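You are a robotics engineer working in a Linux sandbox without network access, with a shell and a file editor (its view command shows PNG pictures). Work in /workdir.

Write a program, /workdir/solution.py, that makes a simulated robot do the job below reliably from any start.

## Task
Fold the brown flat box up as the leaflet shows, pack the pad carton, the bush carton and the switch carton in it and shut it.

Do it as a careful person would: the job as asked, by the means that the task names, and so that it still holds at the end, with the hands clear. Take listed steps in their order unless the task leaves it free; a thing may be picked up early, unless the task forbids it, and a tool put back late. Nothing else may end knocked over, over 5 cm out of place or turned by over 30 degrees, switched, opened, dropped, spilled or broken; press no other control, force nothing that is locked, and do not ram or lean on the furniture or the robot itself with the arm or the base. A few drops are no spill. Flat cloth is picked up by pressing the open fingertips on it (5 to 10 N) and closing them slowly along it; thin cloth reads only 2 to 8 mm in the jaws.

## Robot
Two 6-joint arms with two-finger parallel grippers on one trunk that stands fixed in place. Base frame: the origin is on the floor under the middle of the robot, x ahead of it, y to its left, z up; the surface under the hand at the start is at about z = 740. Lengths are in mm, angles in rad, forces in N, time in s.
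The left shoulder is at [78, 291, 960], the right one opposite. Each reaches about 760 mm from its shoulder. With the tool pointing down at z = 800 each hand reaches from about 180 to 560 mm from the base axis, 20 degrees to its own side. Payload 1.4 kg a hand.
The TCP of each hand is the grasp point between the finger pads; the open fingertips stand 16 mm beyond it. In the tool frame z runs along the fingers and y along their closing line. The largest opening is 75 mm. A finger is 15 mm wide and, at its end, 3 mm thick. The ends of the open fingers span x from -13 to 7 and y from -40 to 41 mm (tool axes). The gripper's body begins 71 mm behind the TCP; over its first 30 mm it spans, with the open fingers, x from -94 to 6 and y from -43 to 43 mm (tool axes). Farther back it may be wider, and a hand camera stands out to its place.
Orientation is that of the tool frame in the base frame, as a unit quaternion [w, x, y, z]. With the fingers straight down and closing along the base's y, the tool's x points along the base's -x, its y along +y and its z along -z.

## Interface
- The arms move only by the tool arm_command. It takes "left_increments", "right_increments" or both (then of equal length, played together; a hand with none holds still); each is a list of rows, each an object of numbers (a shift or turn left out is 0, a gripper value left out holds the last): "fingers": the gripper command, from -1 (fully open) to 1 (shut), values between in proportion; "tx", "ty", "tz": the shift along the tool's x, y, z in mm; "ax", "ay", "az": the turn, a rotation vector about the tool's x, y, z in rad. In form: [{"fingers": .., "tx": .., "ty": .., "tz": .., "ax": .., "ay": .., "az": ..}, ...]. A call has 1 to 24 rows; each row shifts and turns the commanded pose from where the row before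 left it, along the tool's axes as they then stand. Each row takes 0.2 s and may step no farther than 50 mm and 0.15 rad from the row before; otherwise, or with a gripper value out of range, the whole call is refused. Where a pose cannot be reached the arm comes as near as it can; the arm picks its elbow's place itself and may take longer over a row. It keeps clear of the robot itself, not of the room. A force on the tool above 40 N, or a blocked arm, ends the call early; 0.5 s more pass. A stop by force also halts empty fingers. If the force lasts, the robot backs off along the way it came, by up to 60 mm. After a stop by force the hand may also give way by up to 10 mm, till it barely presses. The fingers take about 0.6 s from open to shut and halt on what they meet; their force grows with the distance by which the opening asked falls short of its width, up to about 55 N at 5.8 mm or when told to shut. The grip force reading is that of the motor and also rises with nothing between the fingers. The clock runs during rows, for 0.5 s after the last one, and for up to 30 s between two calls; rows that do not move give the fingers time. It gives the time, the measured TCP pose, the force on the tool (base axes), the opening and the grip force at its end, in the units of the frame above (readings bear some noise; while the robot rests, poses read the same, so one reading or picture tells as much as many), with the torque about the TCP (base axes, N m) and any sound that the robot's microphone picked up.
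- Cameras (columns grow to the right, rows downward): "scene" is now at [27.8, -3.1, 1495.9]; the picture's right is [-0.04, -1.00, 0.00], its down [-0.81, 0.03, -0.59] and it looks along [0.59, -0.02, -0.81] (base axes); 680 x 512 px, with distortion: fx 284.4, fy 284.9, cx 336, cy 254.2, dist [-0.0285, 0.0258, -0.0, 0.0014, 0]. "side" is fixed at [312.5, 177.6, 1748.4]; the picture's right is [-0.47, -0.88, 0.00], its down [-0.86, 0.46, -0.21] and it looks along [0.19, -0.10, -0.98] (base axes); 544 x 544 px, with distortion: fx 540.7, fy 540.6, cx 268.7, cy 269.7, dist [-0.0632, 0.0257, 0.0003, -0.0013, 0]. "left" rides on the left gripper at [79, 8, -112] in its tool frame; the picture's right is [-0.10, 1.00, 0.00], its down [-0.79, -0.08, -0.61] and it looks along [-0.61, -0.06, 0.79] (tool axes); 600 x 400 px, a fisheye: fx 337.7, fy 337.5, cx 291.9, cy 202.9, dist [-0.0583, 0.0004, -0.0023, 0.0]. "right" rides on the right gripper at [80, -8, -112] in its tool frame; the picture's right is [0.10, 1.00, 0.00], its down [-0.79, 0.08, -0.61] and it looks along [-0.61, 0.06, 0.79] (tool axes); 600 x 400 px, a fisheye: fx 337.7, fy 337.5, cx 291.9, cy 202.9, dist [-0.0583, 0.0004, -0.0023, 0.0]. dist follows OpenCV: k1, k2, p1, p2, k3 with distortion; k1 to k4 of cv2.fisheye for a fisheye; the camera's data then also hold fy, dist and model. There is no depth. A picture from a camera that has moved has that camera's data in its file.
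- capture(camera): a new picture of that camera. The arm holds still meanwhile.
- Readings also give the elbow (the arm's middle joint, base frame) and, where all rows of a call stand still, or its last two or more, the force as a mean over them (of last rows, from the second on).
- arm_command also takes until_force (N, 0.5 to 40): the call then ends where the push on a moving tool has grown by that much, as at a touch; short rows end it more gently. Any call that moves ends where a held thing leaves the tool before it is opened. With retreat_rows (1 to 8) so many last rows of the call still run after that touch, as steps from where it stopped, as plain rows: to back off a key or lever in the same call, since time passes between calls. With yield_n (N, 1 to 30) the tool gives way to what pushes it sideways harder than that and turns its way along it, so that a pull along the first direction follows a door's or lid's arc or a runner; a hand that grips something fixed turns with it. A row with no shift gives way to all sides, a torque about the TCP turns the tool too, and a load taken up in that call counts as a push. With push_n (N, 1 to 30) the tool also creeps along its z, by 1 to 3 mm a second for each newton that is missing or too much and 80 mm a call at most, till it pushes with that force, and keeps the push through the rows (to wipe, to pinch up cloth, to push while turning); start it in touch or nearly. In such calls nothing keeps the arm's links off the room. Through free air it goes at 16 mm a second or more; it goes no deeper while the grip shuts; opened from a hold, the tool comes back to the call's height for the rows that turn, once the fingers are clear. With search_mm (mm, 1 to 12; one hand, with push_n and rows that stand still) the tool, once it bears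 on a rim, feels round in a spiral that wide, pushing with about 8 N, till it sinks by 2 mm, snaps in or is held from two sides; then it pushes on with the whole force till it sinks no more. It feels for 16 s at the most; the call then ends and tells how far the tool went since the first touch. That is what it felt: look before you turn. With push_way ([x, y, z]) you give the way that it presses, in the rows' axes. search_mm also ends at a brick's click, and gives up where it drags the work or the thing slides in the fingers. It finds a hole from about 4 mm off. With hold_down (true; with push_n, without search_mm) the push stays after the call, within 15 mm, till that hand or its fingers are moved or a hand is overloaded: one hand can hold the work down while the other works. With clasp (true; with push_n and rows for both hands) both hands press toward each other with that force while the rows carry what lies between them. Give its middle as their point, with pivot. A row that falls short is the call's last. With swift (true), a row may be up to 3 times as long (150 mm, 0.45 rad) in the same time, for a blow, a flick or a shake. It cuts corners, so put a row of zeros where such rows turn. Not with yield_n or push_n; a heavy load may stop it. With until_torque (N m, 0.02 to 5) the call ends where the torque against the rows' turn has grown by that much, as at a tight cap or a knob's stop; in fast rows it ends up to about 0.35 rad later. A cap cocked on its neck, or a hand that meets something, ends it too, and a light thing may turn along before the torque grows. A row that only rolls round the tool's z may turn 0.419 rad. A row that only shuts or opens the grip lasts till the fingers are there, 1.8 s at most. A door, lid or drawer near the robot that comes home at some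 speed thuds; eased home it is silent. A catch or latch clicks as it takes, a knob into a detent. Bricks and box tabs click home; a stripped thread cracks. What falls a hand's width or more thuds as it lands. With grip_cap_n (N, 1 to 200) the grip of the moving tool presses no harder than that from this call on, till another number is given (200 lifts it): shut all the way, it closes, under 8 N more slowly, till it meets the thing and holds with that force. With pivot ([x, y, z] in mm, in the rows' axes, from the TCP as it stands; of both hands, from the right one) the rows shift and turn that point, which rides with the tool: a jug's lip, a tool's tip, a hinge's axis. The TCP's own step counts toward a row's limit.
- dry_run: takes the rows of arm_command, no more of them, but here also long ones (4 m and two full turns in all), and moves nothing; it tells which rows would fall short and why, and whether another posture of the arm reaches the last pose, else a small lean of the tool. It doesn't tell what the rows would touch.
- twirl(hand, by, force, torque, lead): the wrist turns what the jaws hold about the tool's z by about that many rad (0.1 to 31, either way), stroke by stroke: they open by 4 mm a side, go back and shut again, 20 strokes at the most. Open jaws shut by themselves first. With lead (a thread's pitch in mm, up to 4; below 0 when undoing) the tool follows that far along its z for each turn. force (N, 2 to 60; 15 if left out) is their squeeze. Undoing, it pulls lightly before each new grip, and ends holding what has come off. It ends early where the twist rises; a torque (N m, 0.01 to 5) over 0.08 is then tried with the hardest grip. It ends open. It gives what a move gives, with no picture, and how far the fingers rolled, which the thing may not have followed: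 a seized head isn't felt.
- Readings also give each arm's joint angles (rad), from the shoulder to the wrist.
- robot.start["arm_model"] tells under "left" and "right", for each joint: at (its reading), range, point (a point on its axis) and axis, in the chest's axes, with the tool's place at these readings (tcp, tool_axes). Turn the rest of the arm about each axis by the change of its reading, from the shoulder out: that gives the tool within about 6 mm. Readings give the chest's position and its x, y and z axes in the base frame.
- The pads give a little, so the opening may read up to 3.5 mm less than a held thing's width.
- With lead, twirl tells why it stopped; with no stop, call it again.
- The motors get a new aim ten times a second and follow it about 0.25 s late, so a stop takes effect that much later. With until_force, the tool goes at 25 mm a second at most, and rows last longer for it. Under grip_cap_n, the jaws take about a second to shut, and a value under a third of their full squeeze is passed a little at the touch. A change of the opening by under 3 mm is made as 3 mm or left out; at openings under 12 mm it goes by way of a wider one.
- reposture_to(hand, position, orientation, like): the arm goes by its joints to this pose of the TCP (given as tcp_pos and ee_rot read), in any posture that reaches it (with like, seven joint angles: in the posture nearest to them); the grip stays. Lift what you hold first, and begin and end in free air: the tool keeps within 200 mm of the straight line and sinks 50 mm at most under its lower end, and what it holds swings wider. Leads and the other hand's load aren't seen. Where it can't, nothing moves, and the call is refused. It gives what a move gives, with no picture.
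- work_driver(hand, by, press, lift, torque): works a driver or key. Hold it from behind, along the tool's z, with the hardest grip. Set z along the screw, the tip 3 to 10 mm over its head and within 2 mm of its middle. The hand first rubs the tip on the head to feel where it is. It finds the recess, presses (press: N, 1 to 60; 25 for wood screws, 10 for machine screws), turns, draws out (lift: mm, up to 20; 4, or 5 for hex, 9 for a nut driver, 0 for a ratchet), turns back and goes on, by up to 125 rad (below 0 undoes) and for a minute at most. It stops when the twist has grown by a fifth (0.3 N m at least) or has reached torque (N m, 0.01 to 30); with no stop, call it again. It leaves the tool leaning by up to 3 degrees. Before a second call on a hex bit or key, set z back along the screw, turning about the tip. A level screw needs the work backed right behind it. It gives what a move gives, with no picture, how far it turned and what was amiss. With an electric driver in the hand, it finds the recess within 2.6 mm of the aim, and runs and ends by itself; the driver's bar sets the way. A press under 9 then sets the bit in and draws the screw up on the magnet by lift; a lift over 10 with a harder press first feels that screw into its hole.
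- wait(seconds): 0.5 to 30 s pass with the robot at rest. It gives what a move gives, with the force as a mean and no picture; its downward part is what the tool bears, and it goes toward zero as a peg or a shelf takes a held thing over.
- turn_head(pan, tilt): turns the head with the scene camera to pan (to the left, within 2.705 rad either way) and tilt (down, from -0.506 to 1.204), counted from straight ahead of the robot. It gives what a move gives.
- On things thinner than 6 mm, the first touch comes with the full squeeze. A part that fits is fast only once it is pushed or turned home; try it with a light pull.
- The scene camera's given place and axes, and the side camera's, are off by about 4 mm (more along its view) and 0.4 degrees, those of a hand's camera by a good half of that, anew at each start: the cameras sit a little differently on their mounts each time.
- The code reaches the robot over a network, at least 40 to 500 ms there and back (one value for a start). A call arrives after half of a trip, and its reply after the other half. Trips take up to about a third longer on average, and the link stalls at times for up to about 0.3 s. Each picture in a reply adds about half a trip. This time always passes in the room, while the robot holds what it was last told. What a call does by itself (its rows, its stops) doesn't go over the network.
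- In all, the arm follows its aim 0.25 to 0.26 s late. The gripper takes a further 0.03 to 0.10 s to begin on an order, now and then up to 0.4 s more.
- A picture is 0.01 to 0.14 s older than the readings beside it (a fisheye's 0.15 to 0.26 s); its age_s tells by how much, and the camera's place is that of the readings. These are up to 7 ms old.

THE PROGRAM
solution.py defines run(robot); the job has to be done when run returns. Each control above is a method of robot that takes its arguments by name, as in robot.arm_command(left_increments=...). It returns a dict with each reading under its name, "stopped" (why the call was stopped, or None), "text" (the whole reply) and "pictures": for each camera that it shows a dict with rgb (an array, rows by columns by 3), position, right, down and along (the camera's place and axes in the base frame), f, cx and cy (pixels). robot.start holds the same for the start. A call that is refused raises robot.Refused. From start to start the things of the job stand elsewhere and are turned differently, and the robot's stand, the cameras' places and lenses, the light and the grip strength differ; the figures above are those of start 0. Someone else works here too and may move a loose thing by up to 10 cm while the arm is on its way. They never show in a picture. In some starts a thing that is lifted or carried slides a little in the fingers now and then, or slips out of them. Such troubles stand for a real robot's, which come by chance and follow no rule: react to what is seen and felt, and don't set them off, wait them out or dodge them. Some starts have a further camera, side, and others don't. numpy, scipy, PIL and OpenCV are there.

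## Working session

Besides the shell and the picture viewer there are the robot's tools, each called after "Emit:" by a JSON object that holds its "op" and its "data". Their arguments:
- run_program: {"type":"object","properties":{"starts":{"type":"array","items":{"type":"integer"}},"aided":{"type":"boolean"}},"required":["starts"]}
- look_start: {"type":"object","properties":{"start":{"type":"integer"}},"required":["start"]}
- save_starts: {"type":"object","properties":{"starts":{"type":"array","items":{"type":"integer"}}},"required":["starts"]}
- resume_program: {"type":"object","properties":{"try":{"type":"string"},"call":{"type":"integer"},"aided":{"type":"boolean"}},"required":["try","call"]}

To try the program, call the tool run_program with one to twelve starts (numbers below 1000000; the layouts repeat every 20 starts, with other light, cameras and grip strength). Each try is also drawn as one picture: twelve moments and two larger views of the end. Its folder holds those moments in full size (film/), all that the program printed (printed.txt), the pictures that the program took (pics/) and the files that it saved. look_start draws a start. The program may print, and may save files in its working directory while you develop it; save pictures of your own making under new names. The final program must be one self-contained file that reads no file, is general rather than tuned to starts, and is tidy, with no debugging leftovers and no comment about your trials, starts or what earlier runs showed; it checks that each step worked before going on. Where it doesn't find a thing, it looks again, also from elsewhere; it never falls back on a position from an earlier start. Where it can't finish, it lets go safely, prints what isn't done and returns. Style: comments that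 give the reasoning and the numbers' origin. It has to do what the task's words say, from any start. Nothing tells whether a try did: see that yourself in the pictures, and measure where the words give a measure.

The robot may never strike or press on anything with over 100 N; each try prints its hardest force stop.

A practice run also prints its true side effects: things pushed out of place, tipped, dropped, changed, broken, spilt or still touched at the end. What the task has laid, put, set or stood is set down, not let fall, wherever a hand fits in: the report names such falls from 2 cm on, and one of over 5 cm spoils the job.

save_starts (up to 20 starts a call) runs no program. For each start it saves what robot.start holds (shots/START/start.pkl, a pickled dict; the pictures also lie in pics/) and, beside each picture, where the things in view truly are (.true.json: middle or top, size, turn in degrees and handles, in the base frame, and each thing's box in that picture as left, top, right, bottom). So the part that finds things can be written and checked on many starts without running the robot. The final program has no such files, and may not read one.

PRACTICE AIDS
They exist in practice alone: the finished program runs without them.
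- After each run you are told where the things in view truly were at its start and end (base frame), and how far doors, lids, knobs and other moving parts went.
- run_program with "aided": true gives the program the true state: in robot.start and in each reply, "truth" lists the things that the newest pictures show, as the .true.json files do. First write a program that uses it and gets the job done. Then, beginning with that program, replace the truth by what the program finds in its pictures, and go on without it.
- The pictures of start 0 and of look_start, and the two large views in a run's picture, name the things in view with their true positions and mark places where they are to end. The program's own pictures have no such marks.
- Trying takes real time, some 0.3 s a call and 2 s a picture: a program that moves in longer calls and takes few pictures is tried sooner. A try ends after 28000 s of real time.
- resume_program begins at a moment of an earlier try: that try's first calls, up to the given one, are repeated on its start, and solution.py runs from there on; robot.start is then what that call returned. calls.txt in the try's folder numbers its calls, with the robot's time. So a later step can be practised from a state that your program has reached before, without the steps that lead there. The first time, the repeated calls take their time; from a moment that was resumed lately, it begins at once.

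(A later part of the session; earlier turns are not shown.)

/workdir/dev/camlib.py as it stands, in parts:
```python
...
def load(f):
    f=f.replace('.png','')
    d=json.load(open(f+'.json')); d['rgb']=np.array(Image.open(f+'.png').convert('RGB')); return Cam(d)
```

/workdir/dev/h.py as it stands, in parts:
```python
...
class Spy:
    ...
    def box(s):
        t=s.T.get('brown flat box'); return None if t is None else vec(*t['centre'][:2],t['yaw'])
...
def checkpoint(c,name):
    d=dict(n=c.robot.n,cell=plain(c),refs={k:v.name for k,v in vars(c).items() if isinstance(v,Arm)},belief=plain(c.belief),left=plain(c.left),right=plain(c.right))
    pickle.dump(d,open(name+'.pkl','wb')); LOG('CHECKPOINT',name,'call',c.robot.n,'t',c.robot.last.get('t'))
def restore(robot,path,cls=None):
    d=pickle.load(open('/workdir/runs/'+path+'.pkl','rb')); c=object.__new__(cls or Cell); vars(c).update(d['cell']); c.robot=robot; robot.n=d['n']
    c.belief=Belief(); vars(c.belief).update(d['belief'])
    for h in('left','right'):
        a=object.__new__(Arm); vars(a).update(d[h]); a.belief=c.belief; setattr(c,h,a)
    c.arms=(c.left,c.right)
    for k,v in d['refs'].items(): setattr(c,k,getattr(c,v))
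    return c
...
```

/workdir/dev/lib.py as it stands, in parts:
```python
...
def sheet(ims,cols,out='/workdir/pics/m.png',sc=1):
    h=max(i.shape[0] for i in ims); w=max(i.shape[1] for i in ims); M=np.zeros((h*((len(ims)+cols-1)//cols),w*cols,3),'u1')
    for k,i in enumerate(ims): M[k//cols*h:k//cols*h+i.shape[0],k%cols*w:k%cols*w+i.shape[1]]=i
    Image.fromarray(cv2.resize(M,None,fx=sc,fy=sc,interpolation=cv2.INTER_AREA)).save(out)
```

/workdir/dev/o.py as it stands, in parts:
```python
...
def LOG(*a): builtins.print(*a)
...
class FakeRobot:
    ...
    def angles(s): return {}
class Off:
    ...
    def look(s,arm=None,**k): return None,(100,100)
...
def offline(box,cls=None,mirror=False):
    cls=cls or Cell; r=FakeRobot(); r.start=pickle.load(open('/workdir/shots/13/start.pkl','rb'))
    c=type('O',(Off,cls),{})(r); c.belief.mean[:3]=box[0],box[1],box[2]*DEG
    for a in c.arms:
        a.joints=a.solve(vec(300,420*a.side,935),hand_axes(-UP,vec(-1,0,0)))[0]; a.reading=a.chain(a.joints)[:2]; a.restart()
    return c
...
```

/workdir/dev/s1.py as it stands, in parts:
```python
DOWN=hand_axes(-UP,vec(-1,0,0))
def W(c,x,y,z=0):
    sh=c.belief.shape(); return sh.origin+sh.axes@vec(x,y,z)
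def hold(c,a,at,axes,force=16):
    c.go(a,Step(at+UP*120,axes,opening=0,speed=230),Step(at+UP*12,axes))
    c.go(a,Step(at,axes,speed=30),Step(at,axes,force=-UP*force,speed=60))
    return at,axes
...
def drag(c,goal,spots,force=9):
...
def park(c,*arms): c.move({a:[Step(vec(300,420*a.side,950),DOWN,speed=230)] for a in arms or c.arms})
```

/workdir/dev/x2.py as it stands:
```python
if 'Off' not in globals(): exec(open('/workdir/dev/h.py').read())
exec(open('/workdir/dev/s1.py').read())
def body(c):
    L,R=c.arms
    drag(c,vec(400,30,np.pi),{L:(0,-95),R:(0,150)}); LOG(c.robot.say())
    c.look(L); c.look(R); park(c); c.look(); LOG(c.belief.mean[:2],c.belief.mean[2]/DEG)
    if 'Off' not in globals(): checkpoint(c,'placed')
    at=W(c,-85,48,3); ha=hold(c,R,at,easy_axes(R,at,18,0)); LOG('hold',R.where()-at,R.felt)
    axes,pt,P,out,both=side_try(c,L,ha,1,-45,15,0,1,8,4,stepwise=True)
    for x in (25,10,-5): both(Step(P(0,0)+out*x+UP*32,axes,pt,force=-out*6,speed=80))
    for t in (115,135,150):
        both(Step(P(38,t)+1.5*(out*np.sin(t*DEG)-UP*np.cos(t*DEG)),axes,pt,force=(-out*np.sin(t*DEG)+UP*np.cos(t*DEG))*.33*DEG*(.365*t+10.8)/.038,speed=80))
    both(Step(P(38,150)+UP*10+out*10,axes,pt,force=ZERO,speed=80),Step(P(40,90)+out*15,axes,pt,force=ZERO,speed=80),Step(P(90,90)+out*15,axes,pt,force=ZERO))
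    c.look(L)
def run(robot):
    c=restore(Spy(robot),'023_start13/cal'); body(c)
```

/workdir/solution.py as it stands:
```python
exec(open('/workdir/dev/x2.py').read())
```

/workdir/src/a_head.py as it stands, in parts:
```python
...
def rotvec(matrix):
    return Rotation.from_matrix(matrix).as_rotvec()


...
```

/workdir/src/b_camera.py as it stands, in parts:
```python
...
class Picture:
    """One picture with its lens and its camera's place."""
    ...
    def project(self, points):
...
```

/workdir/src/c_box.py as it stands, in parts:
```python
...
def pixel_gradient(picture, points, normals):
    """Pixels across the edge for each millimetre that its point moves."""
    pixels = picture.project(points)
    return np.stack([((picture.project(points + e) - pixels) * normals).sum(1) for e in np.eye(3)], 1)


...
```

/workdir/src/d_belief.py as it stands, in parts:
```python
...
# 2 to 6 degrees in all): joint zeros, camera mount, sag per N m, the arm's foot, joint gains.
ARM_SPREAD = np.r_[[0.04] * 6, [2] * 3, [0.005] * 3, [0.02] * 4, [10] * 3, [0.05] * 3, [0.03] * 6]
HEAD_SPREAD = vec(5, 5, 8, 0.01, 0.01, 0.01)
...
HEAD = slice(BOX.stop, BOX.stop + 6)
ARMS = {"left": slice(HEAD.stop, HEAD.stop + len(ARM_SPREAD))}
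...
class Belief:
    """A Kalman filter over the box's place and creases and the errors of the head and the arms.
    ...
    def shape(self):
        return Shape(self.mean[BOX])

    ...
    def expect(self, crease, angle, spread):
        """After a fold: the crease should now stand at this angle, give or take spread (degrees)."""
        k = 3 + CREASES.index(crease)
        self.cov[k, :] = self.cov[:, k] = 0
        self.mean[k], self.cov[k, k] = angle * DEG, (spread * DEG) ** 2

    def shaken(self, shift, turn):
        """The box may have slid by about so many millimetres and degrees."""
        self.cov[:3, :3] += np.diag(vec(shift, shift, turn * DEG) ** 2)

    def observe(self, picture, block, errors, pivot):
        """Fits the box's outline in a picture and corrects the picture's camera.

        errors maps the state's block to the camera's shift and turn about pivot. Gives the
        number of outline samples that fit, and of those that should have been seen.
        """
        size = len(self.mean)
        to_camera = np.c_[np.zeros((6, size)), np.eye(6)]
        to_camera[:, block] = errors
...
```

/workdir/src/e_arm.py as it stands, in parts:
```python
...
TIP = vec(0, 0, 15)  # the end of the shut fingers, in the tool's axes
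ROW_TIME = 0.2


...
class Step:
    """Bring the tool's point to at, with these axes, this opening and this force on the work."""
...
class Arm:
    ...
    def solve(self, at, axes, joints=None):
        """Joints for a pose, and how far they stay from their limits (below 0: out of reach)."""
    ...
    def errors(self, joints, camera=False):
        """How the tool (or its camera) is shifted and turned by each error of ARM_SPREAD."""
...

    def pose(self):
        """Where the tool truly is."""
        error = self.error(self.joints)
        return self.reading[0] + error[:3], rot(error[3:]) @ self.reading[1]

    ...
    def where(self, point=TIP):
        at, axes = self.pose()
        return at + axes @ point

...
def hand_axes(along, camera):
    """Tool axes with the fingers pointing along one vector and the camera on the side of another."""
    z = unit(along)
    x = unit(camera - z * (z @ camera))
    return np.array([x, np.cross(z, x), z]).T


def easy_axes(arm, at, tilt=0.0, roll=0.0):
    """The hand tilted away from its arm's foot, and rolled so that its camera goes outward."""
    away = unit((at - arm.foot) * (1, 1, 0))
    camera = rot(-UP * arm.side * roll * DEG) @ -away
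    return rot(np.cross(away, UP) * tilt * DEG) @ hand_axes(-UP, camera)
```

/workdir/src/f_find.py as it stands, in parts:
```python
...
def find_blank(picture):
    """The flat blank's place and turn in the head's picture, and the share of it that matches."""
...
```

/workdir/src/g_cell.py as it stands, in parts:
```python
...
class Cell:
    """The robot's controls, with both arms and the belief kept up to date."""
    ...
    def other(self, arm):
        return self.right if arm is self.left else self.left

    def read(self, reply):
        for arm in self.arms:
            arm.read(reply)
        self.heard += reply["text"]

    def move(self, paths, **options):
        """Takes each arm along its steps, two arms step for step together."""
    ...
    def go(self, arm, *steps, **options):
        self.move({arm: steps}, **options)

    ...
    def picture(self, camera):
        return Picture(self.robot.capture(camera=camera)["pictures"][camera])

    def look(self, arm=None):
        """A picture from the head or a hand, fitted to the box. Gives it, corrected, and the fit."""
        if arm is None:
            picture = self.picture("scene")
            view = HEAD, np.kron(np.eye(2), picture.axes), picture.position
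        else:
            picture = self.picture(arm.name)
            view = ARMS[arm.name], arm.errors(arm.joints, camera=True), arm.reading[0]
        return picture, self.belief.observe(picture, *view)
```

```bash
cd /workdir; cat $(ls -d runs/* | tail -1)/log.txt
```

```text
#36 box [396, 26, 742] 174.0 t0 
[394.2  29. ] 174.80636983634494
CHECKPOINT placed call 40 t None
hold [-2.1 -0.2  5.9] [-2.3 -1.1 20.4]
  tip [63.6 -3.8 -1.4] want [58.9  0.  -1.5] F [ 2.5 -0.5 10.6] #45 box [396, 26, 741] 174.0 t0 
  tip [45.4 -0.5 -0.7] want [50.9  0.  -1.5] F [11.2 -0.8  7.1] #46 box [397, 27, 741] 174.0 t0 
  tip [44.9 -2.2  4.5] want [50.1  0.   7.3] F [ 6.  -0.1 -2.9] #47 box [397, 27, 741] 174.0 t0 s+=5
  tip [15.9 11.4 24.9] want [47.8  0.  15.9] F [-0.6 -0.8 -1.7] #48 box [398, 28, 741] 173.0 t0 
  tip [ 9.3 11.9 32. ] want [44.1 -0.  24. ] F [ 0.2 -1.4 -1. ] #49 box [398, 28, 741] 173.0 t0 
  tip [ 6.7  9.8 38. ] want [39.   0.  31.2] F [ 1.4 -0.6 -1.4] #50 box [398, 28, 741] 173.0 t0 
  tip [-12.8  12.2  44.2] want [25.  0. 32.] F [ 0.9 -1.8  1.1] #51 box [398, 28, 741] 173.0 t0 
  tip [-30.   12.1  44.1] want [10.  0. 32.] F [ 2.6 -2.1  0.2] #52 box [398, 28, 741] 173.0 t0 
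  tip [-45.2  11.   45.4] want [-5. -0. 32.] F [ 1.8 -0.5  0.3] #53 box [398, 28, 741] 173.0 t0 
  tip [-55.7   9.2  44.2] want [-14.7  -0.   35.1] F [ 0.3 -1.3 -0.3] #54 box [398, 28, 741] 173.0 t0 
  tip [-57.9   8.3  27.7] want [-25.8  -0.   27.9] F [ 1.5 -1.6  1.5] #55 box [398, 28, 741] 173.0 t0 
  tip [-52.4   5.8  13.2] want [-32.2   0.   20.3] F [ 2.9 -2.8  1. ] #56 box [398, 28, 741] 173.0 t0 
  tip [15.1 -0.9 88.9] want [15.  0. 90.] F [ 0.8 -0.4 -2.1] #57 box [398, 28, 741] 173.0 t0 
```

```bash
cd /workdir; cat > dev/x3.py <<'E'
if 'Off' not in globals(): exec(open('/workdir/dev/h.py').read())
exec(open('/workdir/dev/s1.py').read())
def probe(c,a,ha,y,lean,pitch,H,D,opening=50,snap=False,slice_=0):
    h=c.other(a); sh=c.belief.shape(); out=sh.axes[:,0]; hinge=W(c,101.5,y,1.5); R=50.9; cam=vec(0,1,0); M=np.array([out,np.cross(UP,out),UP]).T
    along=-UP*np.cos(lean*DEG)-out*np.sin(lean*DEG); axes=hand_axes(along,cam-out*(out@cam))@rot(vec(0,pitch*DEG,0))
    pt=vec(-4*np.sign(pitch),np.sign(axes[:,1]@out)*opening/2,15); e=hinge+out*R-UP*1.5
    c.go(a,Step(e+out*8+UP*30,axes,pt,opening,speed=230),Step(e+out*8+UP*10,axes,pt)); c.look(a)
    hinge=W(c,101.5,y,1.5); e=hinge+out*R-UP*1.5
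    rel=lambda:(a.where(pt)-e)@M
    c.go(a,Step(e+out*6,axes,pt,force=-UP*D,speed=25)); r0=rel()
    if snap: c.picture(a.name)
    c.go(a,Step(e,axes,pt,force=-UP*D-out*(H+D*.5),speed=20)); r1=rel(); f1=a.felt@M
    if snap: c.picture(a.name)
    o=[]; best=0
    for k,z in enumerate(np.arange(0,30,2.)):
        c.go(a,Step(e+UP*z+M[:,1]*slice_*k,axes,pt,force=-out*H,speed=200)); th=c.robot.angles().get(('side',1),0); r=rel()
        o.append('%.1f,%.1f/%.1f'%(r[0],r[2],51*np.sin(th*DEG)))
        if snap and k==3: c.picture(a.name)
        if th<best-1 or r[0]<r1[0]-8: break
        best=th
    LOG(f'lean{lean} p{pitch} H{H} D{D} s{slice_}',r0,r1,f1,*o,c.robot.box())
    c.go(a,Step(e+out*8+UP*35,axes,pt,speed=100))
def body(c):
    L,R=c.arms
    at=W(c,-70,35,3); ax=easy_axes(R,at,15,0); c.go(R,Step(at+UP*120,ax,speed=230),Step(at+UP*40,ax)); c.look(R); ha=hold(c,R,at,ax,18); LOG('hold',R.where()-at,R.felt)
    for lean,pitch,H,D,snap,sl in ((15,0,7,4,1,0),(15,0,4,4,0,0),(15,0,7,9,0,0),(25,0,6,4,1,0),(25,0,6,4,0,3),(8,0,7,4,0,0),(15,15,7,4,0,0),(15,-15,7,4,0,0),(32,0,5,4,0,0)):
        try: probe(c,L,ha,-35,lean,pitch,H,D,60 if lean>20 else 50,snap,sl)
        except Trouble as e: LOG('T',e); break
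def run(robot):
    c=restore(Spy(robot),'024_start13/placed'); body(c)
E
python3 -c "
exec(open('/workdir/dev/o.py').read()); exec(open('/workdir/dev/x3.py').read())
Off.picture=lambda *a:0; FakeRobot.box=lambda s:0
c=offline((396,26,174)); body(c)" | grep -E "plate:-|plate:[0-9]\.|cmd:-|UNRE|^T" | cut -c1-90|head;  echo "exec(open('/workdir/dev/x3.py').read())" > solution.py
```

```text
   60 probe plate:9.6,body,plate
   78 probe plate:9.8,body,plate
   155 probe plate:-0.4,motor,plate box:28.5,mid-,s+
   156 probe plate:-6.9,motor,plate box:21.6,mid-,s+
   157 probe cmd:53.5,body,cam plate:4.2,motor,plate box:19.2,mid-,s+
   158 probe cmd:55.4,body,cam plate:4.2,motor,plate box:19.2,mid-,s+
   159 probe plate:4.2,motor,plate box:20.5,mid-,s+
   160 probe plate:5.7,motor,plate box:21.9,mid-,s+
   161 probe plate:7.7,motor,plate box:23.9,mid-,s+
   162 probe plate:8.8,tail-,plate box:25.9,mid-,s+
```

```bash
cd /workdir; sed -i 's/,(32,0,5,4,0,0))/)/; s/(25,0,6,4,1,0),(25,0,6,4,0,3)/(23,0,6,4,1,0),(23,0,6,4,0,3)/' dev/x3.py
```

```text
(no output)
```

Emit:
{"op": "resume_program", "data": {"try": "024_start13", "call": 40, "aided": true}}

```text
start 13: the program ran to its end; ended at 162 s after 106 calls; force stops 0; side effects: kit box is still touched; picture: runs/025_start13/film.png
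truly, at the start (base frame, mm): brown flat box middle [374.0, 34.0, 741.0], turned 172.0 degrees; pad carton middle [377.0, 341.0, 748.0], turned -11.0 degrees; brown flat box inside top [374.0, 32.0, 743.0], turned 172.0 degrees; bush carton middle [601.0, -307.0, 750.0], turned 54.0 degrees; switch carton middle [410.0, -372.0, 751.0], turned -56.0 degrees; brown flat box lid flap middle [335.0, -240.0, 741.0], turned to 0.0 degrees (shut 90.0, open 0.0); brown flat box lid middle [348.0, -153.0, 741.0], turned to -0.0 degrees (shut 90.0, open 0.0); brown flat box right side middle [248.0, 52.0, 741.0], turned to 0.0 degrees (shut 90.0, open 0.0); brown flat box right lid wing middle [232.0, -140.0, 741.0], turned to 0.0 degrees (shut 90.0, open 0.0); brown flat box right front ear middle [262.0, 148.0, 741.0], turned to -0.0 degrees (shut 90.0, open 0.0); brown flat box left lid wing middle [462.0, -173.0, 741.0], turned to 0.0 degrees (shut 90.0, open 0.0); brown flat box right back ear middle [235.0, -44.0, 741.0], turned to 0.0 degrees (shut 90.0, open 0.0); brown flat box back wall middle [360.0, -62.0, 741.0], turned to -0.0 degrees (shut 90.0, open 0.0); brown flat box front wall middle [388.0, 130.0, 741.0], turned to -0.0 degrees (shut 90.0, open 0.0); brown flat box wall top middle [392.0, 159.0, 741.0], turned to -0.0 degrees (shut 90.0, open 0.0); brown flat box inner wall middle [396.0, 187.0, 741.0], turned to -0.0 degrees (shut 90.0, open 0.0)
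truly, at the end (base frame, mm): brown flat box middle [409.0, 28.0, 741.0], turned 172.0 degrees; pad carton middle [377.0, 341.0, 748.0], turned -11.0 degrees; brown flat box inside top [408.0, 26.0, 743.0], turned 172.0 degrees; bush carton middle [601.0, -307.0, 750.0], turned 54.0 degrees; switch carton middle [410.0, -372.0, 751.0], turned -56.0 degrees; brown flat box right side middle [283.0, 46.0, 742.0], turned to 0.2 degrees (shut 90.0, open 0.0); brown flat box left side middle [534.0, 10.0, 742.0], turned to 0.2 degrees (shut 90.0, open 0.0); brown flat box left back ear middle [521.0, -86.0, 742.0], turned to 0.2 degrees (shut 90.0, open 0.0); brown flat box back wall middle [395.0, -68.0, 742.0], turned to 0.2 degrees (shut 90.0, open 0.0); brown flat box right front ear middle [297.0, 143.0, 742.0], turned to 0.1 degrees (shut 90.0, open 0.0); brown flat box right back ear middle [269.0, -50.0, 742.0], turned to 0.1 degrees (shut 90.0, open 0.0); brown flat box left front ear middle [548.0, 106.0, 742.0], turned to 0.2 degrees (shut 90.0, open 0.0); brown flat box front wall middle [422.0, 124.0, 742.0], turned to 0.2 degrees (shut 90.0, open 0.0); brown flat box left lid wing middle [496.0, -179.0, 742.0], turned to 0.2 degrees (shut 90.0, open 0.0); brown flat box lid middle [382.0, -159.0, 742.0], turned to -0.1 degrees (shut 90.0, open 0.0); brown flat box wall top middle [426.0, 153.0, 742.0], turned to 0.2 degrees (shut 90.0, open 0.0)
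truly, parts that move: brown flat box lid flap turns from 90 (shut) to 0 (open) degrees: 0 at the start, 0 to 0.5 on the way, 0.5 at the end; brown flat box lid turns from 90 (shut) to 0 (open) degrees: -0 at the start, -0.2 to -0 on the way, -0.1 at the end; brown flat box right side turns from 90 (shut) to 0 (open) degrees: 0 at the start, 0 to 7.7 on the way, 0.2 at the end; brown flat box right lid wing turns from 90 (shut) to 0 (open) degrees: 0 at the start, 0 to 0.2 on the way, 0.2 at the end; brown flat box right front ear turns from 90 (shut) to 0 (open) degrees: -0 at the start, -0 to 0.2 on the way, 0.1 at the end; brown flat box left lid wing turns from 90 (shut) to 0 (open) degrees: 0 at the start, 0 to 0.2 on the way, 0.2 at the end; brown flat box right back ear turns from 90 (shut) to 0 (open) degrees: 0 at the start, 0 to 0.1 on the way, 0.1 at the end; brown flat box back wall turns from 90 (shut) to 0 (open) degrees: -0 at the start, -0 to 0.2 on the way, 0.2 at the end
```

```bash
cd /workdir; cat $(ls -d runs/* | tail -1)/log.txt; ls $(ls -d runs/* | tail -1)/pics | grep png; head -12 runs/024_start13/calls.txt;  tail -3 runs/024_start13/calls.txt
```

```text
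hold [-1.2 -0.6  5.8] [-1.2 -0.4 23.7]
lean15 p0 H7 D4 s0 [10.6 -2.9  0.6] [-7.5 -2.1  2.4] [ 8.8 -1.5  3.2] -7.3,2.8/0.0 -7.2,3.2/0.6 -7.4,3.8/1.2 -7.5,4.4/1.8 -7.8,6.4/3.5 -7.8,8.3/5.4 -29.2,17.5/0.2 [400.  27. 174.]
lean15 p0 H4 D4 s0 [10.2 -6.2  0.4] [-8.4 -2.   0.8] [ 7.1 -3.4  7.9] -8.4,1.6/0.0 -8.3,2.5/0.7 -8.2,3.0/1.2 -8.4,4.0/2.6 -8.1,5.8/4.2 -15.6,11.6/0.7 [402.  27. 173.]
lean15 p0 H7 D9 s0 [11.7 -5.2  0.1] [-13.6  -1.7   1.4] [ 9.3 -1.6  6.9] -12.6,1.4/0.1 -12.7,2.6/0.6 -12.8,3.8/2.0 -12.8,5.0/3.2 -13.0,7.2/5.2 -13.1,8.0/6.0 -30.7,16.6/0.0 [405.  27. 173.]
lean23 p0 H6 D4 s0 [10.1 -6.3  0.7] [-35.7  13.    9.7] [ 1.8  0.3 -0.3] -35.0,10.8/0.0 -33.1,12.6/0.0 -33.3,14.4/0.0 -33.7,16.2/0.0 -32.5,17.8/0.0 -32.5,19.8/0.0 -32.6,21.5/0.0 -32.7,23.7/0.0 -32.4,25.4/0.0 -32.5,27.2/0.0 -32.1,29.1/0.0 -32.2,30.6/0.0 -32.3,32.9/0.0 -31.9,34.0/0.0 -32.1,36.7/0.0 [405.  27. 173.]
lean23 p0 H6 D4 s3 [ 9.8 -5.6  0.5] [-14.3   1.9   1.7] [6.  0.4 2.1] -14.2,2.1/0.1 -13.3,3.7/1.7 -22.0,9.3/1.0 -28.2,14.3/1.0 [407.  28. 172.]
lean8 p0 H7 D4 s0 [ 9.  -3.7  0.1] [-16.4   3.7   1.2] [ 8.2 -2.2 -0.3] -16.1,1.8/0.5 -16.0,2.2/0.7 -16.2,3.7/1.9 -16.2,4.0/2.3 -16.0,5.9/4.5 -15.9,6.9/5.2 -16.4,8.5/6.8 -30.9,13.4/0.0 [408.  28. 172.]
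lean15 p15 H7 D4 s0 [ 8.4 -0.8  0.9] [-15.7   3.9   1.5] [ 8.7 -2.   4.5] -15.3,1.9/0.2 -15.2,3.3/0.9 -15.3,3.3/1.0 -15.2,4.4/2.0 -15.4,5.8/3.5 -15.5,6.6/4.4 -15.6,7.6/5.2 -26.0,12.4/0.2 [409.  28. 172.]
lean15 p-15 H7 D4 s0 [10.1 -5.9  1.4] [-31.1   3.8  11.9] [ 0.9 -1.6  1. ] -49.7,20.2/0.2 [409.  28. 172.]
053_scene.png
055_right.png
061_left.png
063_left.png
065_left.png
071_left.png
078_left.png
090_left.png
104_left.png
106_left.png
109_left.png
114_left.png
130_left.png
140_left.png
154_left.png
169_left.png
1 2.2 s arm_command
2 2.2 s capture
3 4.8 s arm_command
4 4.8 s capture
5 7.9 s arm_command
6 8.0 s capture
7 12.3 s arm_command
8 12.4 s capture
9 14.8 s arm_command
10 14.8 s capture
11 20.5 s arm_command
12 21.6 s arm_command
56 89.2 s arm_command
57 91.4 s arm_command
58 91.5 s capture
```

```bash
cd /workdir
cat >> dev/s1.py <<'E'
class Fold:
    # a crease seen from its end: place(r, angle), with the stiffness of the crease
    def __init__(s,c,x,y,out,k):
        s.c,s.xy,s.o,s.k=c,(x,y),vec(*out,0),k; s.refresh()
    def refresh(s):
        s.hinge=W(s.c,*s.xy,1.5); s.out=s.c.belief.shape().axes@s.o; s.M=np.array([s.out,np.cross(UP,s.out),UP]).T
    def rad(s,t): return s.out*np.cos(t*DEG)+UP*np.sin(t*DEG)
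    def tan(s,t): return s.rad(t+90)
    def at(s,r,t): return s.hinge+r*s.rad(t)-1.5*s.tan(t)
    def T(s,t): return s.k*DEG*min(t,.365*t+10.8)*1000
    def axes(s,lean,cam,pitch=0):
        return hand_axes(-UP*np.cos(lean*DEG)-s.out*np.sin(lean*DEG),cam-s.out*(s.out@cam))@rot(vec(0,pitch*DEG,0))
    def pad(s,axes,opening,x=0): return vec(x,np.sign(axes[:,1]@s.out)*opening/2,15)
    def say(s,a,pt,*w): LOG('  ',*w,(a.where(pt)-s.hinge)@s.M,'F',a.felt@s.M,s.c.robot.say())
def approach(c,a,f,axes,pt,op,R,D,H,gap=7):
    e=f.at(R,0); c.go(a,Step(e+f.out*gap+UP*70,axes,pt,op,speed=230),Step(e+f.out*gap+UP*12,axes,pt))
    c.belief.shaken(3,1); c.look(a); f.refresh(); e=f.at(R,0)
    c.go(a,Step(e+f.out*gap,axes,pt,force=-UP*D,speed=25),Step(e,axes,pt,force=-UP*D-f.out*(H+D*.4),speed=20)); f.say(a,pt,'in')
def unhold(c,a,ha): c.go(a,Step(*ha,speed=60),Step(ha[0]+UP*15,ha[1],speed=60),Step(ha[0]+UP*110,ha[1]))
E
cat > dev/x4.py <<'E'
if 'Off' not in globals(): exec(open('/workdir/dev/h.py').read())
exec(open('/workdir/dev/s1.py').read())
def body(c):
    L,R=c.arms; b=c.belief; ang=lambda k:c.robot.angles().get(k,0)
    at=W(c,112,48,3); ha=hold(c,R,at,easy_axes(R,at,0,10),20); LOG('hold',R.where()-at,R.felt)
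    f=Fold(c,124,-68,(0,-1),.15); axes=f.axes(8,vec(-1,0,0),0); pt=f.pad(axes,40)
    for H in (6,9):
        approach(c,L,f,axes,pt,40,59,4,H); best=0
        for t in (3,6,10,15,20,26,32,38,44):
            c.go(L,Step(f.at(59,t),axes,pt,force=-f.rad(t)*H+f.tan(t)*f.T(t)/59,speed=200)); f.say(L,pt,t)
            if ang(('ear',1,-1))<best-2: break
            best=ang(('ear',1,-1))
        c.go(L,Step(f.at(75,t),axes,pt,speed=100),Step(f.at(75,t)+UP*50,axes,pt)); f.say(L,pt,'rest')
        if ang(('ear',1,-1))>10: break
    b.expect(('ear',1,-1),ang(('ear',1,-1)),3)
    c.go(L,Step(f.at(75,t)+UP*90+vec(0,60,0),axes,pt)); unhold(c,R,ha)
    at=W(c,-80,0,3); ha=hold(c,R,at,easy_axes(R,at,12,-10),18); LOG('hold',R.where()-at,R.felt)
    if 'Off' not in globals(): checkpoint(c,'ear')
    f=Fold(c,101.5,-68-16,(1,0),.45); axes=f.axes(18,vec(0,1,0),0); pt=f.pad(axes,50)
    approach(c,L,f,axes,pt,50,49,2,4)
    for t in (4,8,13,20,27,34,40):
        c.go(L,Step(f.at(49,t),axes,pt,force=f.T(t)/49/np.sin((t+20)*DEG)*f.rad(160)*1.2-f.out*max(0,4-t/4),speed=200)); f.say(L,pt,t)
    c.go(L,Step(f.at(70,t),axes,pt,speed=100),Step(f.at(70,t)+UP*50,axes,pt)); f.say(L,pt,'rest'); c.look(L)
def run(robot):
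    c=restore(Spy(robot),'024_start13/placed'); body(c)
E
cat > dev/chk.sh <<'E'
# usage: chk.sh xN "(x,y,yaw)"  -- offline check, prints only tight spots
python3 -c "
exec(open('/workdir/dev/o.py').read()); exec(open('/workdir/dev/$1.py').read())
Off.picture=lambda *a:0; FakeRobot.box=lambda s:0
c=offline($2); body(c); $3" 2>&1 | grep -E "(plate|cmd|hands|table|box):(-|[0-9][.,]|1[0-4][.,])|lim:(-|0.0)|UNRE|^T|Error|File|xmax:-5[5-9]|xmax:-6" | cut -c1-130 | head -${N:-14}
echo "exec(open('/workdir/dev/$1.py').read())" > /workdir/solution.py
E
sh dev/chk.sh x4 "(396,26,174)"
```

```text
Traceback (most recent call last):
  File "<string>", line 4, in <module>
  File "<string>", line 17, in body
  File "<string>", line 5, in hold
  File "/workdir/src/g_cell.py", line 49, in go
  File "<string>", line 28, in move
  File "/workdir/src/e_arm.py", line 149, in plan
  File "/workdir/src/e_arm.py", line 117, in joints_for
Trouble: the right arm cannot reach [473.  16. 878.]
   3 approach hands:13.1,mid-,body cmd:6.6,mid-,body plate:17.5,cam,plate box:23.4,mid+,inner
   4 body hands:13.1,mid-,body cmd:10.2,mid-,body plate:19.9,cam,plate box:26.7,mid+,inner
   5 body hands:13.0,mid-,body cmd:9.9,body,arm plate:19.9,cam,plate box:29.1,mid+,inner
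   6 body hands:12.8,mid-,body cmd:8.4,body,arm plate:19.9,cam,plate
   7 body hands:12.4,mid-,body cmd:6.6,body,arm plate:19.9,cam,plate
```

```bash
cd /workdir; sed -i 's/c.go(a,Step(at+UP\*120,axes,opening=0,speed=230)/c.go(a,Step(at-axes[:,2]*110,axes,opening=0,speed=230)/; s/Step(ha\[0\]+UP\*110,ha\[1\])/Step(ha[0]-ha[1][:,2]*110,ha[1])/' dev/s1.py; sed -i 's/easy_axes(R,at,0,10),20/easy_axes(R,at,0,-45),20/; s/easy_axes(R,at,12,-10)/easy_axes(R,at,17,-10)/' dev/x4.py; sh dev/chk.sh x4 "(396,26,174)"
```

```text
   0 hold plate:11.8,cam,plate
   1 hold lead:-53,r plate:4.7,cam,plate box:29.0,mid+,back
   27 unhold plate:12.0,cam,plate box:29.0,mid+,back
```

```bash
cd /workdir; sed -i 's/easy_axes(R,at,0,-45),20/easy_axes(R,at,0,-25),20/' dev/x4.py; sh dev/chk.sh x4 "(396,26,174)"
```

```text
   0 hold plate:12.9,cam,plate
   1 hold lead:-51,r plate:7.6,cam,plate box:29.0,mid+,back
   10 body hands:18.4,body,body cmd:13.9,tail-,arm plate:23.3,cam,plate
   11 body hands:15.8,body,body cmd:11.1,mid-,arm plate:25.2,cam,plate
   12 body hands:15.1,tail-,body cmd:8.1,body,arm plate:27.2,cam,plate
   15 approach lead:-54,l hands:25.1,tail-,body cmd:14.9,tail-,arm plate:18.6,cam,plate box:23.4,mid+,inner
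   16 body lead:-50,l hands:25.1,tail-,body cmd:14.6,tail-,arm plate:19.9,cam,plate box:26.7,mid+,inner
   17 body lead:-49,l hands:25.0,tail-,body cmd:13.7,tail-,arm plate:19.9,cam,plate box:29.1,mid+,inner
   18 body lead:-49,l hands:24.6,tail-,body cmd:13.0,tail-,arm plate:19.9,cam,plate
   19 body lead:-48,l hands:23.8,tail-,body cmd:11.8,tail-,arm plate:19.9,cam,plate
   20 body lead:-46,l hands:22.6,tail-,body cmd:10.5,tail-,arm plate:19.9,cam,plate
   21 body lead:-44,l hands:20.7,tail-,body cmd:8.5,mid-,arm plate:21.0,cam,plate
   22 body lead:-42,l hands:18.4,body,body cmd:6.2,mid-,arm plate:23.3,cam,plate
   23 body hands:15.8,body,body cmd:4.2,body,arm plate:25.2,cam,plate
```

Emit:
{"op": "resume_program", "data": {"try": "024_start13", "call": 40, "aided": true}}

```text
start 13: the program crashed; ended at 79 s after 5 calls; force stops 0; side effects: kit box right side is still touched; kit box right front ear is still touched; picture: runs/026_start13/film.png
truly, at the start (base frame, mm): brown flat box middle [374.0, 34.0, 741.0], turned 172.0 degrees; pad carton middle [377.0, 341.0, 748.0], turned -11.0 degrees; brown flat box inside top [374.0, 32.0, 743.0], turned 172.0 degrees; bush carton middle [601.0, -307.0, 750.0], turned 54.0 degrees; switch carton middle [410.0, -372.0, 751.0], turned -56.0 degrees; brown flat box lid flap middle [335.0, -240.0, 741.0], turned to 0.0 degrees (shut 90.0, open 0.0); brown flat box lid middle [348.0, -153.0, 741.0], turned to -0.0 degrees (shut 90.0, open 0.0); brown flat box right side middle [248.0, 52.0, 741.0], turned to 0.0 degrees (shut 90.0, open 0.0); brown flat box right lid wing middle [232.0, -140.0, 741.0], turned to 0.0 degrees (shut 90.0, open 0.0); brown flat box right front ear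 middle [262.0, 148.0, 741.0], turned to -0.0 degrees (shut 90.0, open 0.0); brown flat box left lid wing middle [462.0, -173.0, 741.0], turned to 0.0 degrees (shut 90.0, open 0.0); brown flat box right back ear middle [235.0, -44.0, 741.0], turned to 0.0 degrees (shut 90.0, open 0.0); brown flat box back wall middle [360.0, -62.0, 741.0], turned to -0.0 degrees (shut 90.0, open 0.0); brown flat box front wall middle [388.0, 130.0, 741.0], turned to -0.0 degrees (shut 90.0, open 0.0); brown flat box wall top middle [392.0, 159.0, 741.0], turned to -0.0 degrees (shut 90.0, open 0.0); brown flat box inner wall middle [396.0, 187.0, 741.0], turned to -0.0 degrees (shut 90.0, open 0.0)
truly, at the end (base frame, mm): brown flat box middle [396.0, 26.0, 741.0], turned 174.0 degrees; pad carton middle [377.0, 341.0, 748.0], turned -11.0 degrees; brown flat box inside top [396.0, 25.0, 743.0], turned 174.0 degrees; bush carton middle [601.0, -307.0, 750.0], turned 54.0 degrees; switch carton middle [410.0, -372.0, 751.0], turned -56.0 degrees; brown flat box right front ear middle [279.0, 136.0, 742.0], turned to 0.1 degrees (shut 90.0, open 0.0); brown flat box right side middle [270.0, 39.0, 741.0], turned to 0.0 degrees (shut 90.0, open 0.0); brown flat box right back ear middle [260.0, -58.0, 742.0], turned to 0.5 degrees (shut 90.0, open 0.0); brown flat box front wall middle [406.0, 123.0, 742.0], turned to 0.0 degrees (shut 90.0, open 0.0); brown flat box back wall middle [386.0, -71.0, 741.0], turned to 0.1 degrees (shut 90.0, open 0.0); brown flat box wall top middle [409.0, 152.0, 742.0], turned to 0.2 degrees (shut 90.0, open 0.0); brown flat box inner wall middle [411.0, 180.0, 742.0], turned to 0.0 degrees (shut 90.0, open 0.0); brown flat box right lid wing middle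 [261.0, -154.0, 742.0], turned to 0.2 degrees (shut 90.0, open 0.0); brown flat box lid middle [377.0, -162.0, 742.0], turned to -0.0 degrees (shut 90.0, open 0.0); brown flat box left side middle [523.0, 14.0, 742.0], turned to 0.0 degrees (shut 90.0, open 0.0); brown flat box left back ear middle [513.0, -83.0, 742.0], turned to 0.0 degrees (shut 90.0, open 0.0)
truly, parts that move: brown flat box lid flap turns from 90 (shut) to 0 (open) degrees: 0 at the start, 0 to 0.5 on the way, 0.5 at the end; brown flat box lid turns from 90 (shut) to 0 (open) degrees: -0 at the start, -0 to -0 on the way, -0 at the end; brown flat box right side turns from 90 (shut) to 0 (open) degrees: 0 at the start, 0 to 0 on the way, 0 at the end; brown flat box right lid wing turns from 90 (shut) to 0 (open) degrees: 0 at the start, 0 to 0.2 on the way, 0.2 at the end; brown flat box right front ear turns from 90 (shut) to 0 (open) degrees: -0 at the start, -0 to 0.2 on the way, 0.1 at the end; brown flat box left lid wing turns from 90 (shut) to 0 (open) degrees: 0 at the start, 0 to 0.2 on the way, 0.2 at the end; brown flat box right back ear turns from 90 (shut) to 0 (open) degrees: 0 at the start, 0 to 0.5 on the way, 0.5 at the end; brown flat box back wall turns from 90 (shut) to 0 (open) degrees: -0 at the start, -0 to 0.1 on the way, 0.1 at the end
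Traceback (most recent call last):
  File "<string>", line 25, in run
  File "<string>", line 8, in body
  File "<string>", line 61, in approach
  File "/workdir/src/g_cell.py", line 49, in go
    self.move({arm: steps}, **options)
    ~~~~~~~~~^^^^^^^^^^^^^^^^^^^^^^^^^
  File "/workdir/src/g_cell.py", line 46, in move
    raise Trouble(reply["text"])
<run_path>.Trouble: t: 78.5
left_tcp_pos: [281.1, 144.0, 759.5]
left_ee_rot: [-0.007, 0.036, 0.996, -0.08]
left_ft_force: [-1.5, 7.6, 7.2]
left_wrist_torque: [0.19, -0.05, 0.05]
left_opening: 40.6
left_gripper_force: 2.8
left_joint angles: [0.461, 0.469, 0.0, 2.246, 0.372, 1.421, 0.391]
left_elbow: [184.8, 238.0, 1195.0]
left hand out of reach, approached as far as the arm can: row 7 (row 7: the arm would meet the other arm; short by 12.0 mm and 0.035 rad)
right_tcp_pos: [283.0, -17.9, 764.1]
right_ee_rot: [-0.034, -0.264, 0.964, -0.009]
right_ft_force: [-0.8, -1.0, 24.5]
right_wrist_torque: [0.03, -0.06, 0.01]
right_opening: 0.0
right_gripper_force: 38.7
right_joint angles: [0.853, 0.801, 0.0, 1.614, 0.794, 1.546, 0.319]
right_elbow: [198.1, -142.0, 1144.0]
left joints allow a turn about the tool's z of: [0.0, -1.571]
chest position: [-0.3, 0.2, 960.1]
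chest axes: [[1.0, 0.0, 0.0003], [0.0, 1.0, -0.0001], [-0.0003, 0.0001, 1.0]]
head pan, tilt: [-0.037, 1.07]
```

```bash
cd /workdir; cat $(ls -d runs/* | tail -1)/log.txt
```

```text
hold [-0.4 -0.1  6. ] [-2.8 -1.  27.4]
   ! 45 left hand out of reach, approached as far as the arm can: row 7 (row 7: the arm would meet the other arm; short by 12.0 mm and 0.035 rad)
```

```bash
cd /workdir; cat > /tmp/t.py <<'E'
exec(open('/workdir/dev/lib.py').read())
ims=[]
for s,h in ((13,'left'),(13,'right'),(4,'right'),(7,'left')):
    st=pickle.load(open(f'shots/{s}/start.pkl','rb')); a=Arm(st,h,Belief()); pic=Picture(st['pictures'][h]); im=cv2.resize(pic.rgb,None,fx=4,fy=4,interpolation=cv2.INTER_CUBIC)
    im=(255*(im/255.)**.6).astype('u1')
    for sy in(1,-1):
        for p in [(6.5,37.5,z) for z in(15,5,-5,-15,-25)]+[(-5,37.5,15),(6.5,40,15),(-16,37.5,0)]:
            u=pic.project(a.reading[0]+a.reading[1]@(vec(*p)*(1,sy,1))); cv2.circle(im,tuple((u*4+1.5).round().astype(int)),2,(255,0,0),-1)
    ims+=[im[560:960,650:1000],im[560:960,1400:1750]]
    print(a.opening,(pic.position-a.reading[0])@a.reading[1],pic.focal,pic.centre)
sheet(ims,4)
E
python3 /tmp/t.py
```

```text
75.0 [  79.6    7.6 -112.3] [337.7 337.5] [291.9 202.9]
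75.0 [  80.1   -8.6 -111.5] [337.7 337.5] [291.9 202.9]
75.0 [  80.3   -7.4 -111.6] [337.7 337.5] [291.9 202.9]
75.1 [  79.6    7.7 -112.3] [337.7 337.5] [291.9 202.9]
```

View /workdir/pics/m.png

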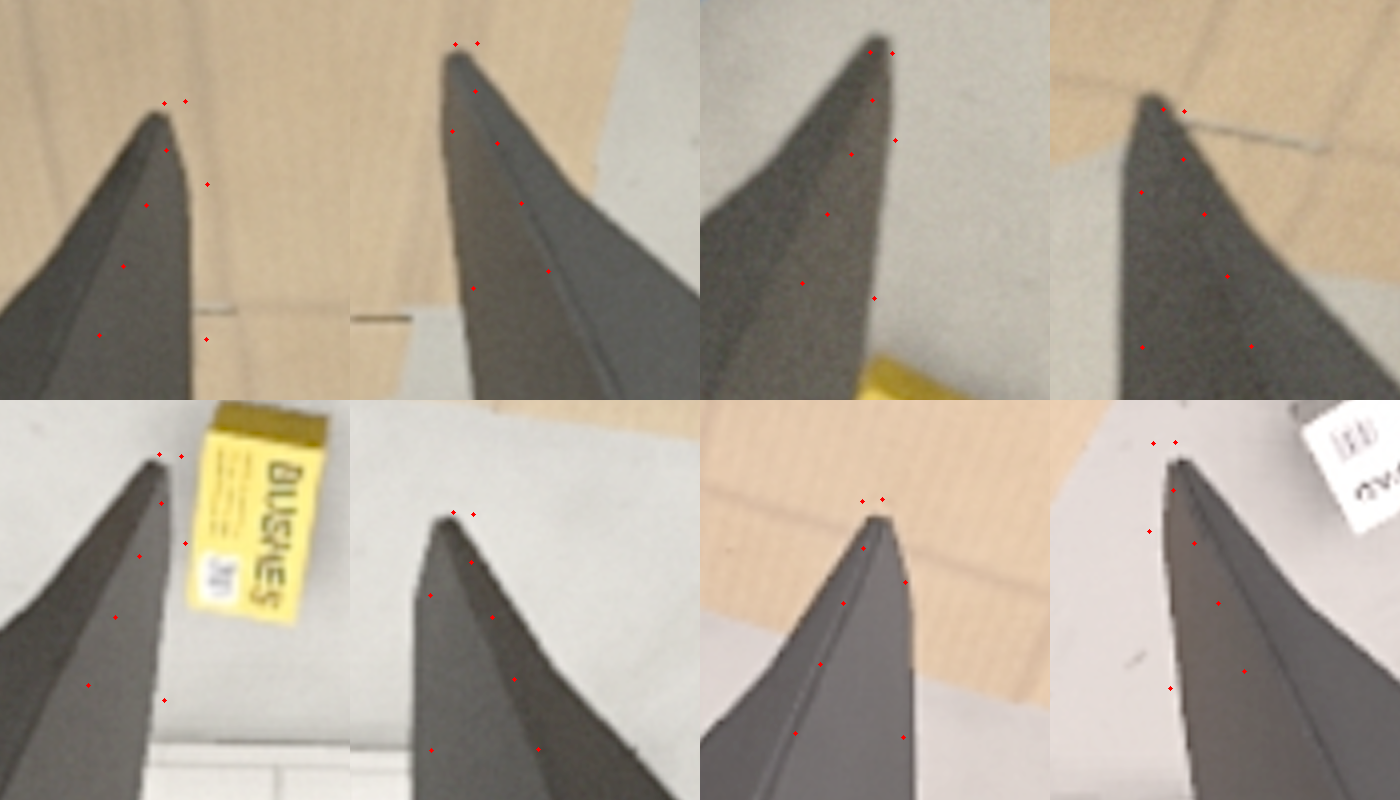

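```bash
cd /workdir; cat >> src/b_camera.py <<'E'

    def finger_end(self, near):
        """The pixel of a black finger's end, which points up in its hand's pictures, or None."""
        corner = np.round(near).astype(int) - 18
        patch = self.light[corner[1]:corner[1] + 40, corner[0]:corner[0] + 37]
        patch = cv2.resize(patch, None, fx=4, fy=4, interpolation=cv2.INTER_CUBIC)
        finger, behind = np.percentile(patch[-20:], 10), np.median(patch[:40])
        _, labels = cv2.connectedComponents((patch < (finger + behind) / 2).astype("u1"))
        rows, columns = np.nonzero(labels == labels[-1, patch[-1].argmin()])
        if behind < 1.6 * finger or rows.min() < 4 or np.ptp(columns[rows < rows.min() + 16]) > 48:
            return None
        return corner + (vec(columns[rows < rows.min() + 8].mean(), rows.min()) - 1.5) / 4
E
cat > /tmp/t.py <<'E'
exec(open('/workdir/dev/lib.py').read())
from scipy.optimize import least_squares
D=[]
for s in range(20):
  st=pickle.load(open(f'shots/{s}/start.pkl','rb'))
  for h in('left','right'):
    a=Arm(st,h,Belief()); pic=Picture(st['pictures'][h])
    ends=[pic.finger_end(pic.project(a.reading[0]+a.reading[1]@vec(6.5,sy*38.8,15))) for sy in(1,-1)]
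    if any(e is None for e in ends): print(s,h,'none'); continue
    D.append((a,pic,ends))
def res(p): return np.array([[pic.project(a.reading[0]+a.reading[1]@(vec(*p)*(1,sy,1)))-e for sy,e in zip((1,-1),ends)] for a,pic,ends in D])
for y in(38.2,38.8,39.5):
  r=least_squares(lambda p:res((p[0],y,p[1])).ravel(),[6.5,15]); R=res((r.x[0],y,r.x[1])); print(y,r.x,R.mean(0).ravel(),R.std(0).ravel(),'spread sd',(R[:,0,0]-R[:,1,0]).std(),'skew sd',(R[:,0,1]-R[:,1,1]).std())
print(np.sort(R[:,0,0]-R[:,1,0]))
E
python3 /tmp/t.py
```

```text
1 right none
3 right none
6 right none
15 right none
38.2 [ 7.9 12. ] [-0.3  0.2  0.4  0.1] [4.2 3.1 4.7 3.4] spread sd 3.88067584274526 skew sd 1.215265574659051
38.8 [ 6.8 13.9] [-0.2  0.2  0.4  0.1] [4.1 3.1 4.6 3.4] spread sd 3.881497425684807 skew sd 1.2156689035251451
39.5 [ 5.6 16.1] [-0.1  0.1  0.3  0.1] [4.  3.1 4.6 3.3] spread sd 3.882431901800298 skew sd 1.2161856659557821
[-15.   -8.5  -6.   -3.6  -3.2  -2.7  -2.7  -2.5  -2.1  -1.8  -1.7  -1.5  -1.5  -1.4  -1.2  -1.1  -1.   -0.7  -0.   -0.    0.4   0.5   1.1   1.2   1.6   1.8   1.8   2.1   2.2   2.3   3.8   3.9   4.1
   4.5   4.7   6. ]
```

```bash
cd /workdir; python3 - <<'E'
s=open('src/d_belief.py').read()
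s=s.replace("np.r_[[0.04] * 6, [2] * 3, [0.005] * 3,","np.r_[[0.04] * 6, [3.5] * 3, [0.005] * 3,")
s=s.replace('''    def observe(self, picture, block, errors, pivot):''','''    def measure(self, block, jacobian, values, spread):
        """Takes in that jacobian times a block of the state gives these values."""
        gain = self.cov[:, block] @ jacobian.T
        gain = gain @ np.linalg.inv(jacobian @ gain[block] + np.eye(len(values)) * spread ** 2)
        self.mean = self.mean + gain @ (values - jacobian @ self.mean[block])
        self.cov = self.cov - gain @ jacobian @ self.cov[block]

    def observe(self, picture, block, errors, pivot):''')
open('src/d_belief.py','w').write(s)
s=open('src/e_arm.py').read()
s=s.replace('''    def pose(self):
''','''    def see_fingers(self, picture):
        """The open fingers' ends in the hand's own picture show how its camera sits on its mount."""
        at, axes = self.reading
        ends = at + FINGER_ENDS @ axes.T
        expected = picture.project(ends)
        found = [picture.finger_end(pixel) for pixel in expected]
        if self.opening > 74 and all(pixel is not None for pixel in found):
            points = ends.repeat(2, 0)
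            gradient = pixel_gradient(picture, points, np.tile(np.eye(2), (2, 1)))
            mount = self.errors(self.joints, camera=True) - self.errors(self.joints)
            jacobian = -np.c_[gradient, np.cross(points - at, gradient)] @ mount
            self.belief.measure(ARMS[self.name], jacobian, (found - expected).ravel(), 1.0)

    def pose(self):
''')
s=s.replace('''ROW_TIME = 0.2
''','''FINGER_ENDS = np.array([(6.4, 39, 14.6), (6.4, -39, 14.6)])  # the open ends as the camera sees them
ROW_TIME = 0.2
''')
open('src/e_arm.py','w').write(s)
s=open('src/g_cell.py').read()
s=s.replace('''            view = ARMS[arm.name]''','''            arm.see_fingers(picture)
            view = ARMS[arm.name]''')
open('src/g_cell.py','w').write(s)
E
cat > dev/x5.py <<'E'
exec(open('/workdir/dev/h.py').read()); exec(open('/workdir/dev/s1.py').read())
def row(a,p,q):
    (p0,R0),(p1,R1)=p,q; return dict(zip(("tx","ty","tz","ax","ay","az"),np.r_[R0.T@(p1-p0),rotvec(R0.T@R1)].tolist()))
def run(robot):
    robot=Spy(robot); c=Cell(robot); b=c.belief; L,R=c.arms
    c.move({a:[Step(vec(300,420*a.side,950),DOWN,opening=75,speed=230)] for a in c.arms})
    pic=c.picture('scene'); place,score=find_blank(pic); b.mean[:3]=place; b.observe(pic,HEAD,np.kron(np.eye(2),pic.axes),pic.position)
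    for a in c.arms:
        for (x,y,z),tilt,roll in (((260,130,880),0,0),((330,170,830),15,80),((400,40,820),20,-30),((300,-60,830),20,-90),((430,110,800),0,90),((300,60,790),10,30),((380,200,800),-10,0)):
            at=vec(x,y*a.side,z)+vec(0,b.mean[1],0)*.5
            c.go(a,Step(at,easy_axes(a,at,tilt,roll),speed=230)); before=a.where(); pic,fit=c.look(a)
            LOG(a.name,'corr',a.where()-before,fit,b.mean[ARMS[a.name]][6:9])
        park(c,a)
    for k in range(2):
        drag(c,vec(400,30,np.pi),{L:(0,-95),R:(0,150)}); c.look(L); c.look(R); LOG(robot.say(),b.mean[:2],b.mean[2]/DEG)
    park(c); checkpoint(c,'placed')
    rng=np.random.default_rng(0); D=[]
    while len(D)<110:
        p=vec(rng.uniform(270,450),rng.uniform(-120,0),rng.uniform(730,800)); Rr=easy_axes(R,p,rng.uniform(0,25),rng.uniform(-100,100))
        d=rot(UP*rng.uniform(-1.6,1.6))@vec(0,1,0); q=p+d*300+UP*rng.uniform(-30,50); Rl=easy_axes(L,p+d*150,rng.uniform(-5,25),rng.uniform(-100,100))@rot(vec(rng.uniform(-.3,.3),0,0))
        P=[q-d*12*i for i in range(22)]
        if R.solve(p,Rr)[1]<.1 or min(L.solve(P[i],Rl)[1] for i in(0,10,21))<.1 or min(q[0],P[-1][0])<255: continue
        lr=[{},row(L,L.command,(P[0],Rl))]+[row(L,(P[i],Rl),(P[i+1],Rl)) for i in range(21)]; rr=[row(R,R.command,(p,Rr))]+[{}]*22
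        try: D.append((p,Rr,P,Rl,robot.dry_run(left_increments=lr,right_increments=rr)['text']))
        except robot.Refused as e: LOG(e); break
    pickle.dump(D,open('dry.pkl','wb')); LOG(D[0][-1][:600])
E
echo "exec(open('/workdir/dev/x5.py').read())" > solution.py
```

```text
(no output)
```

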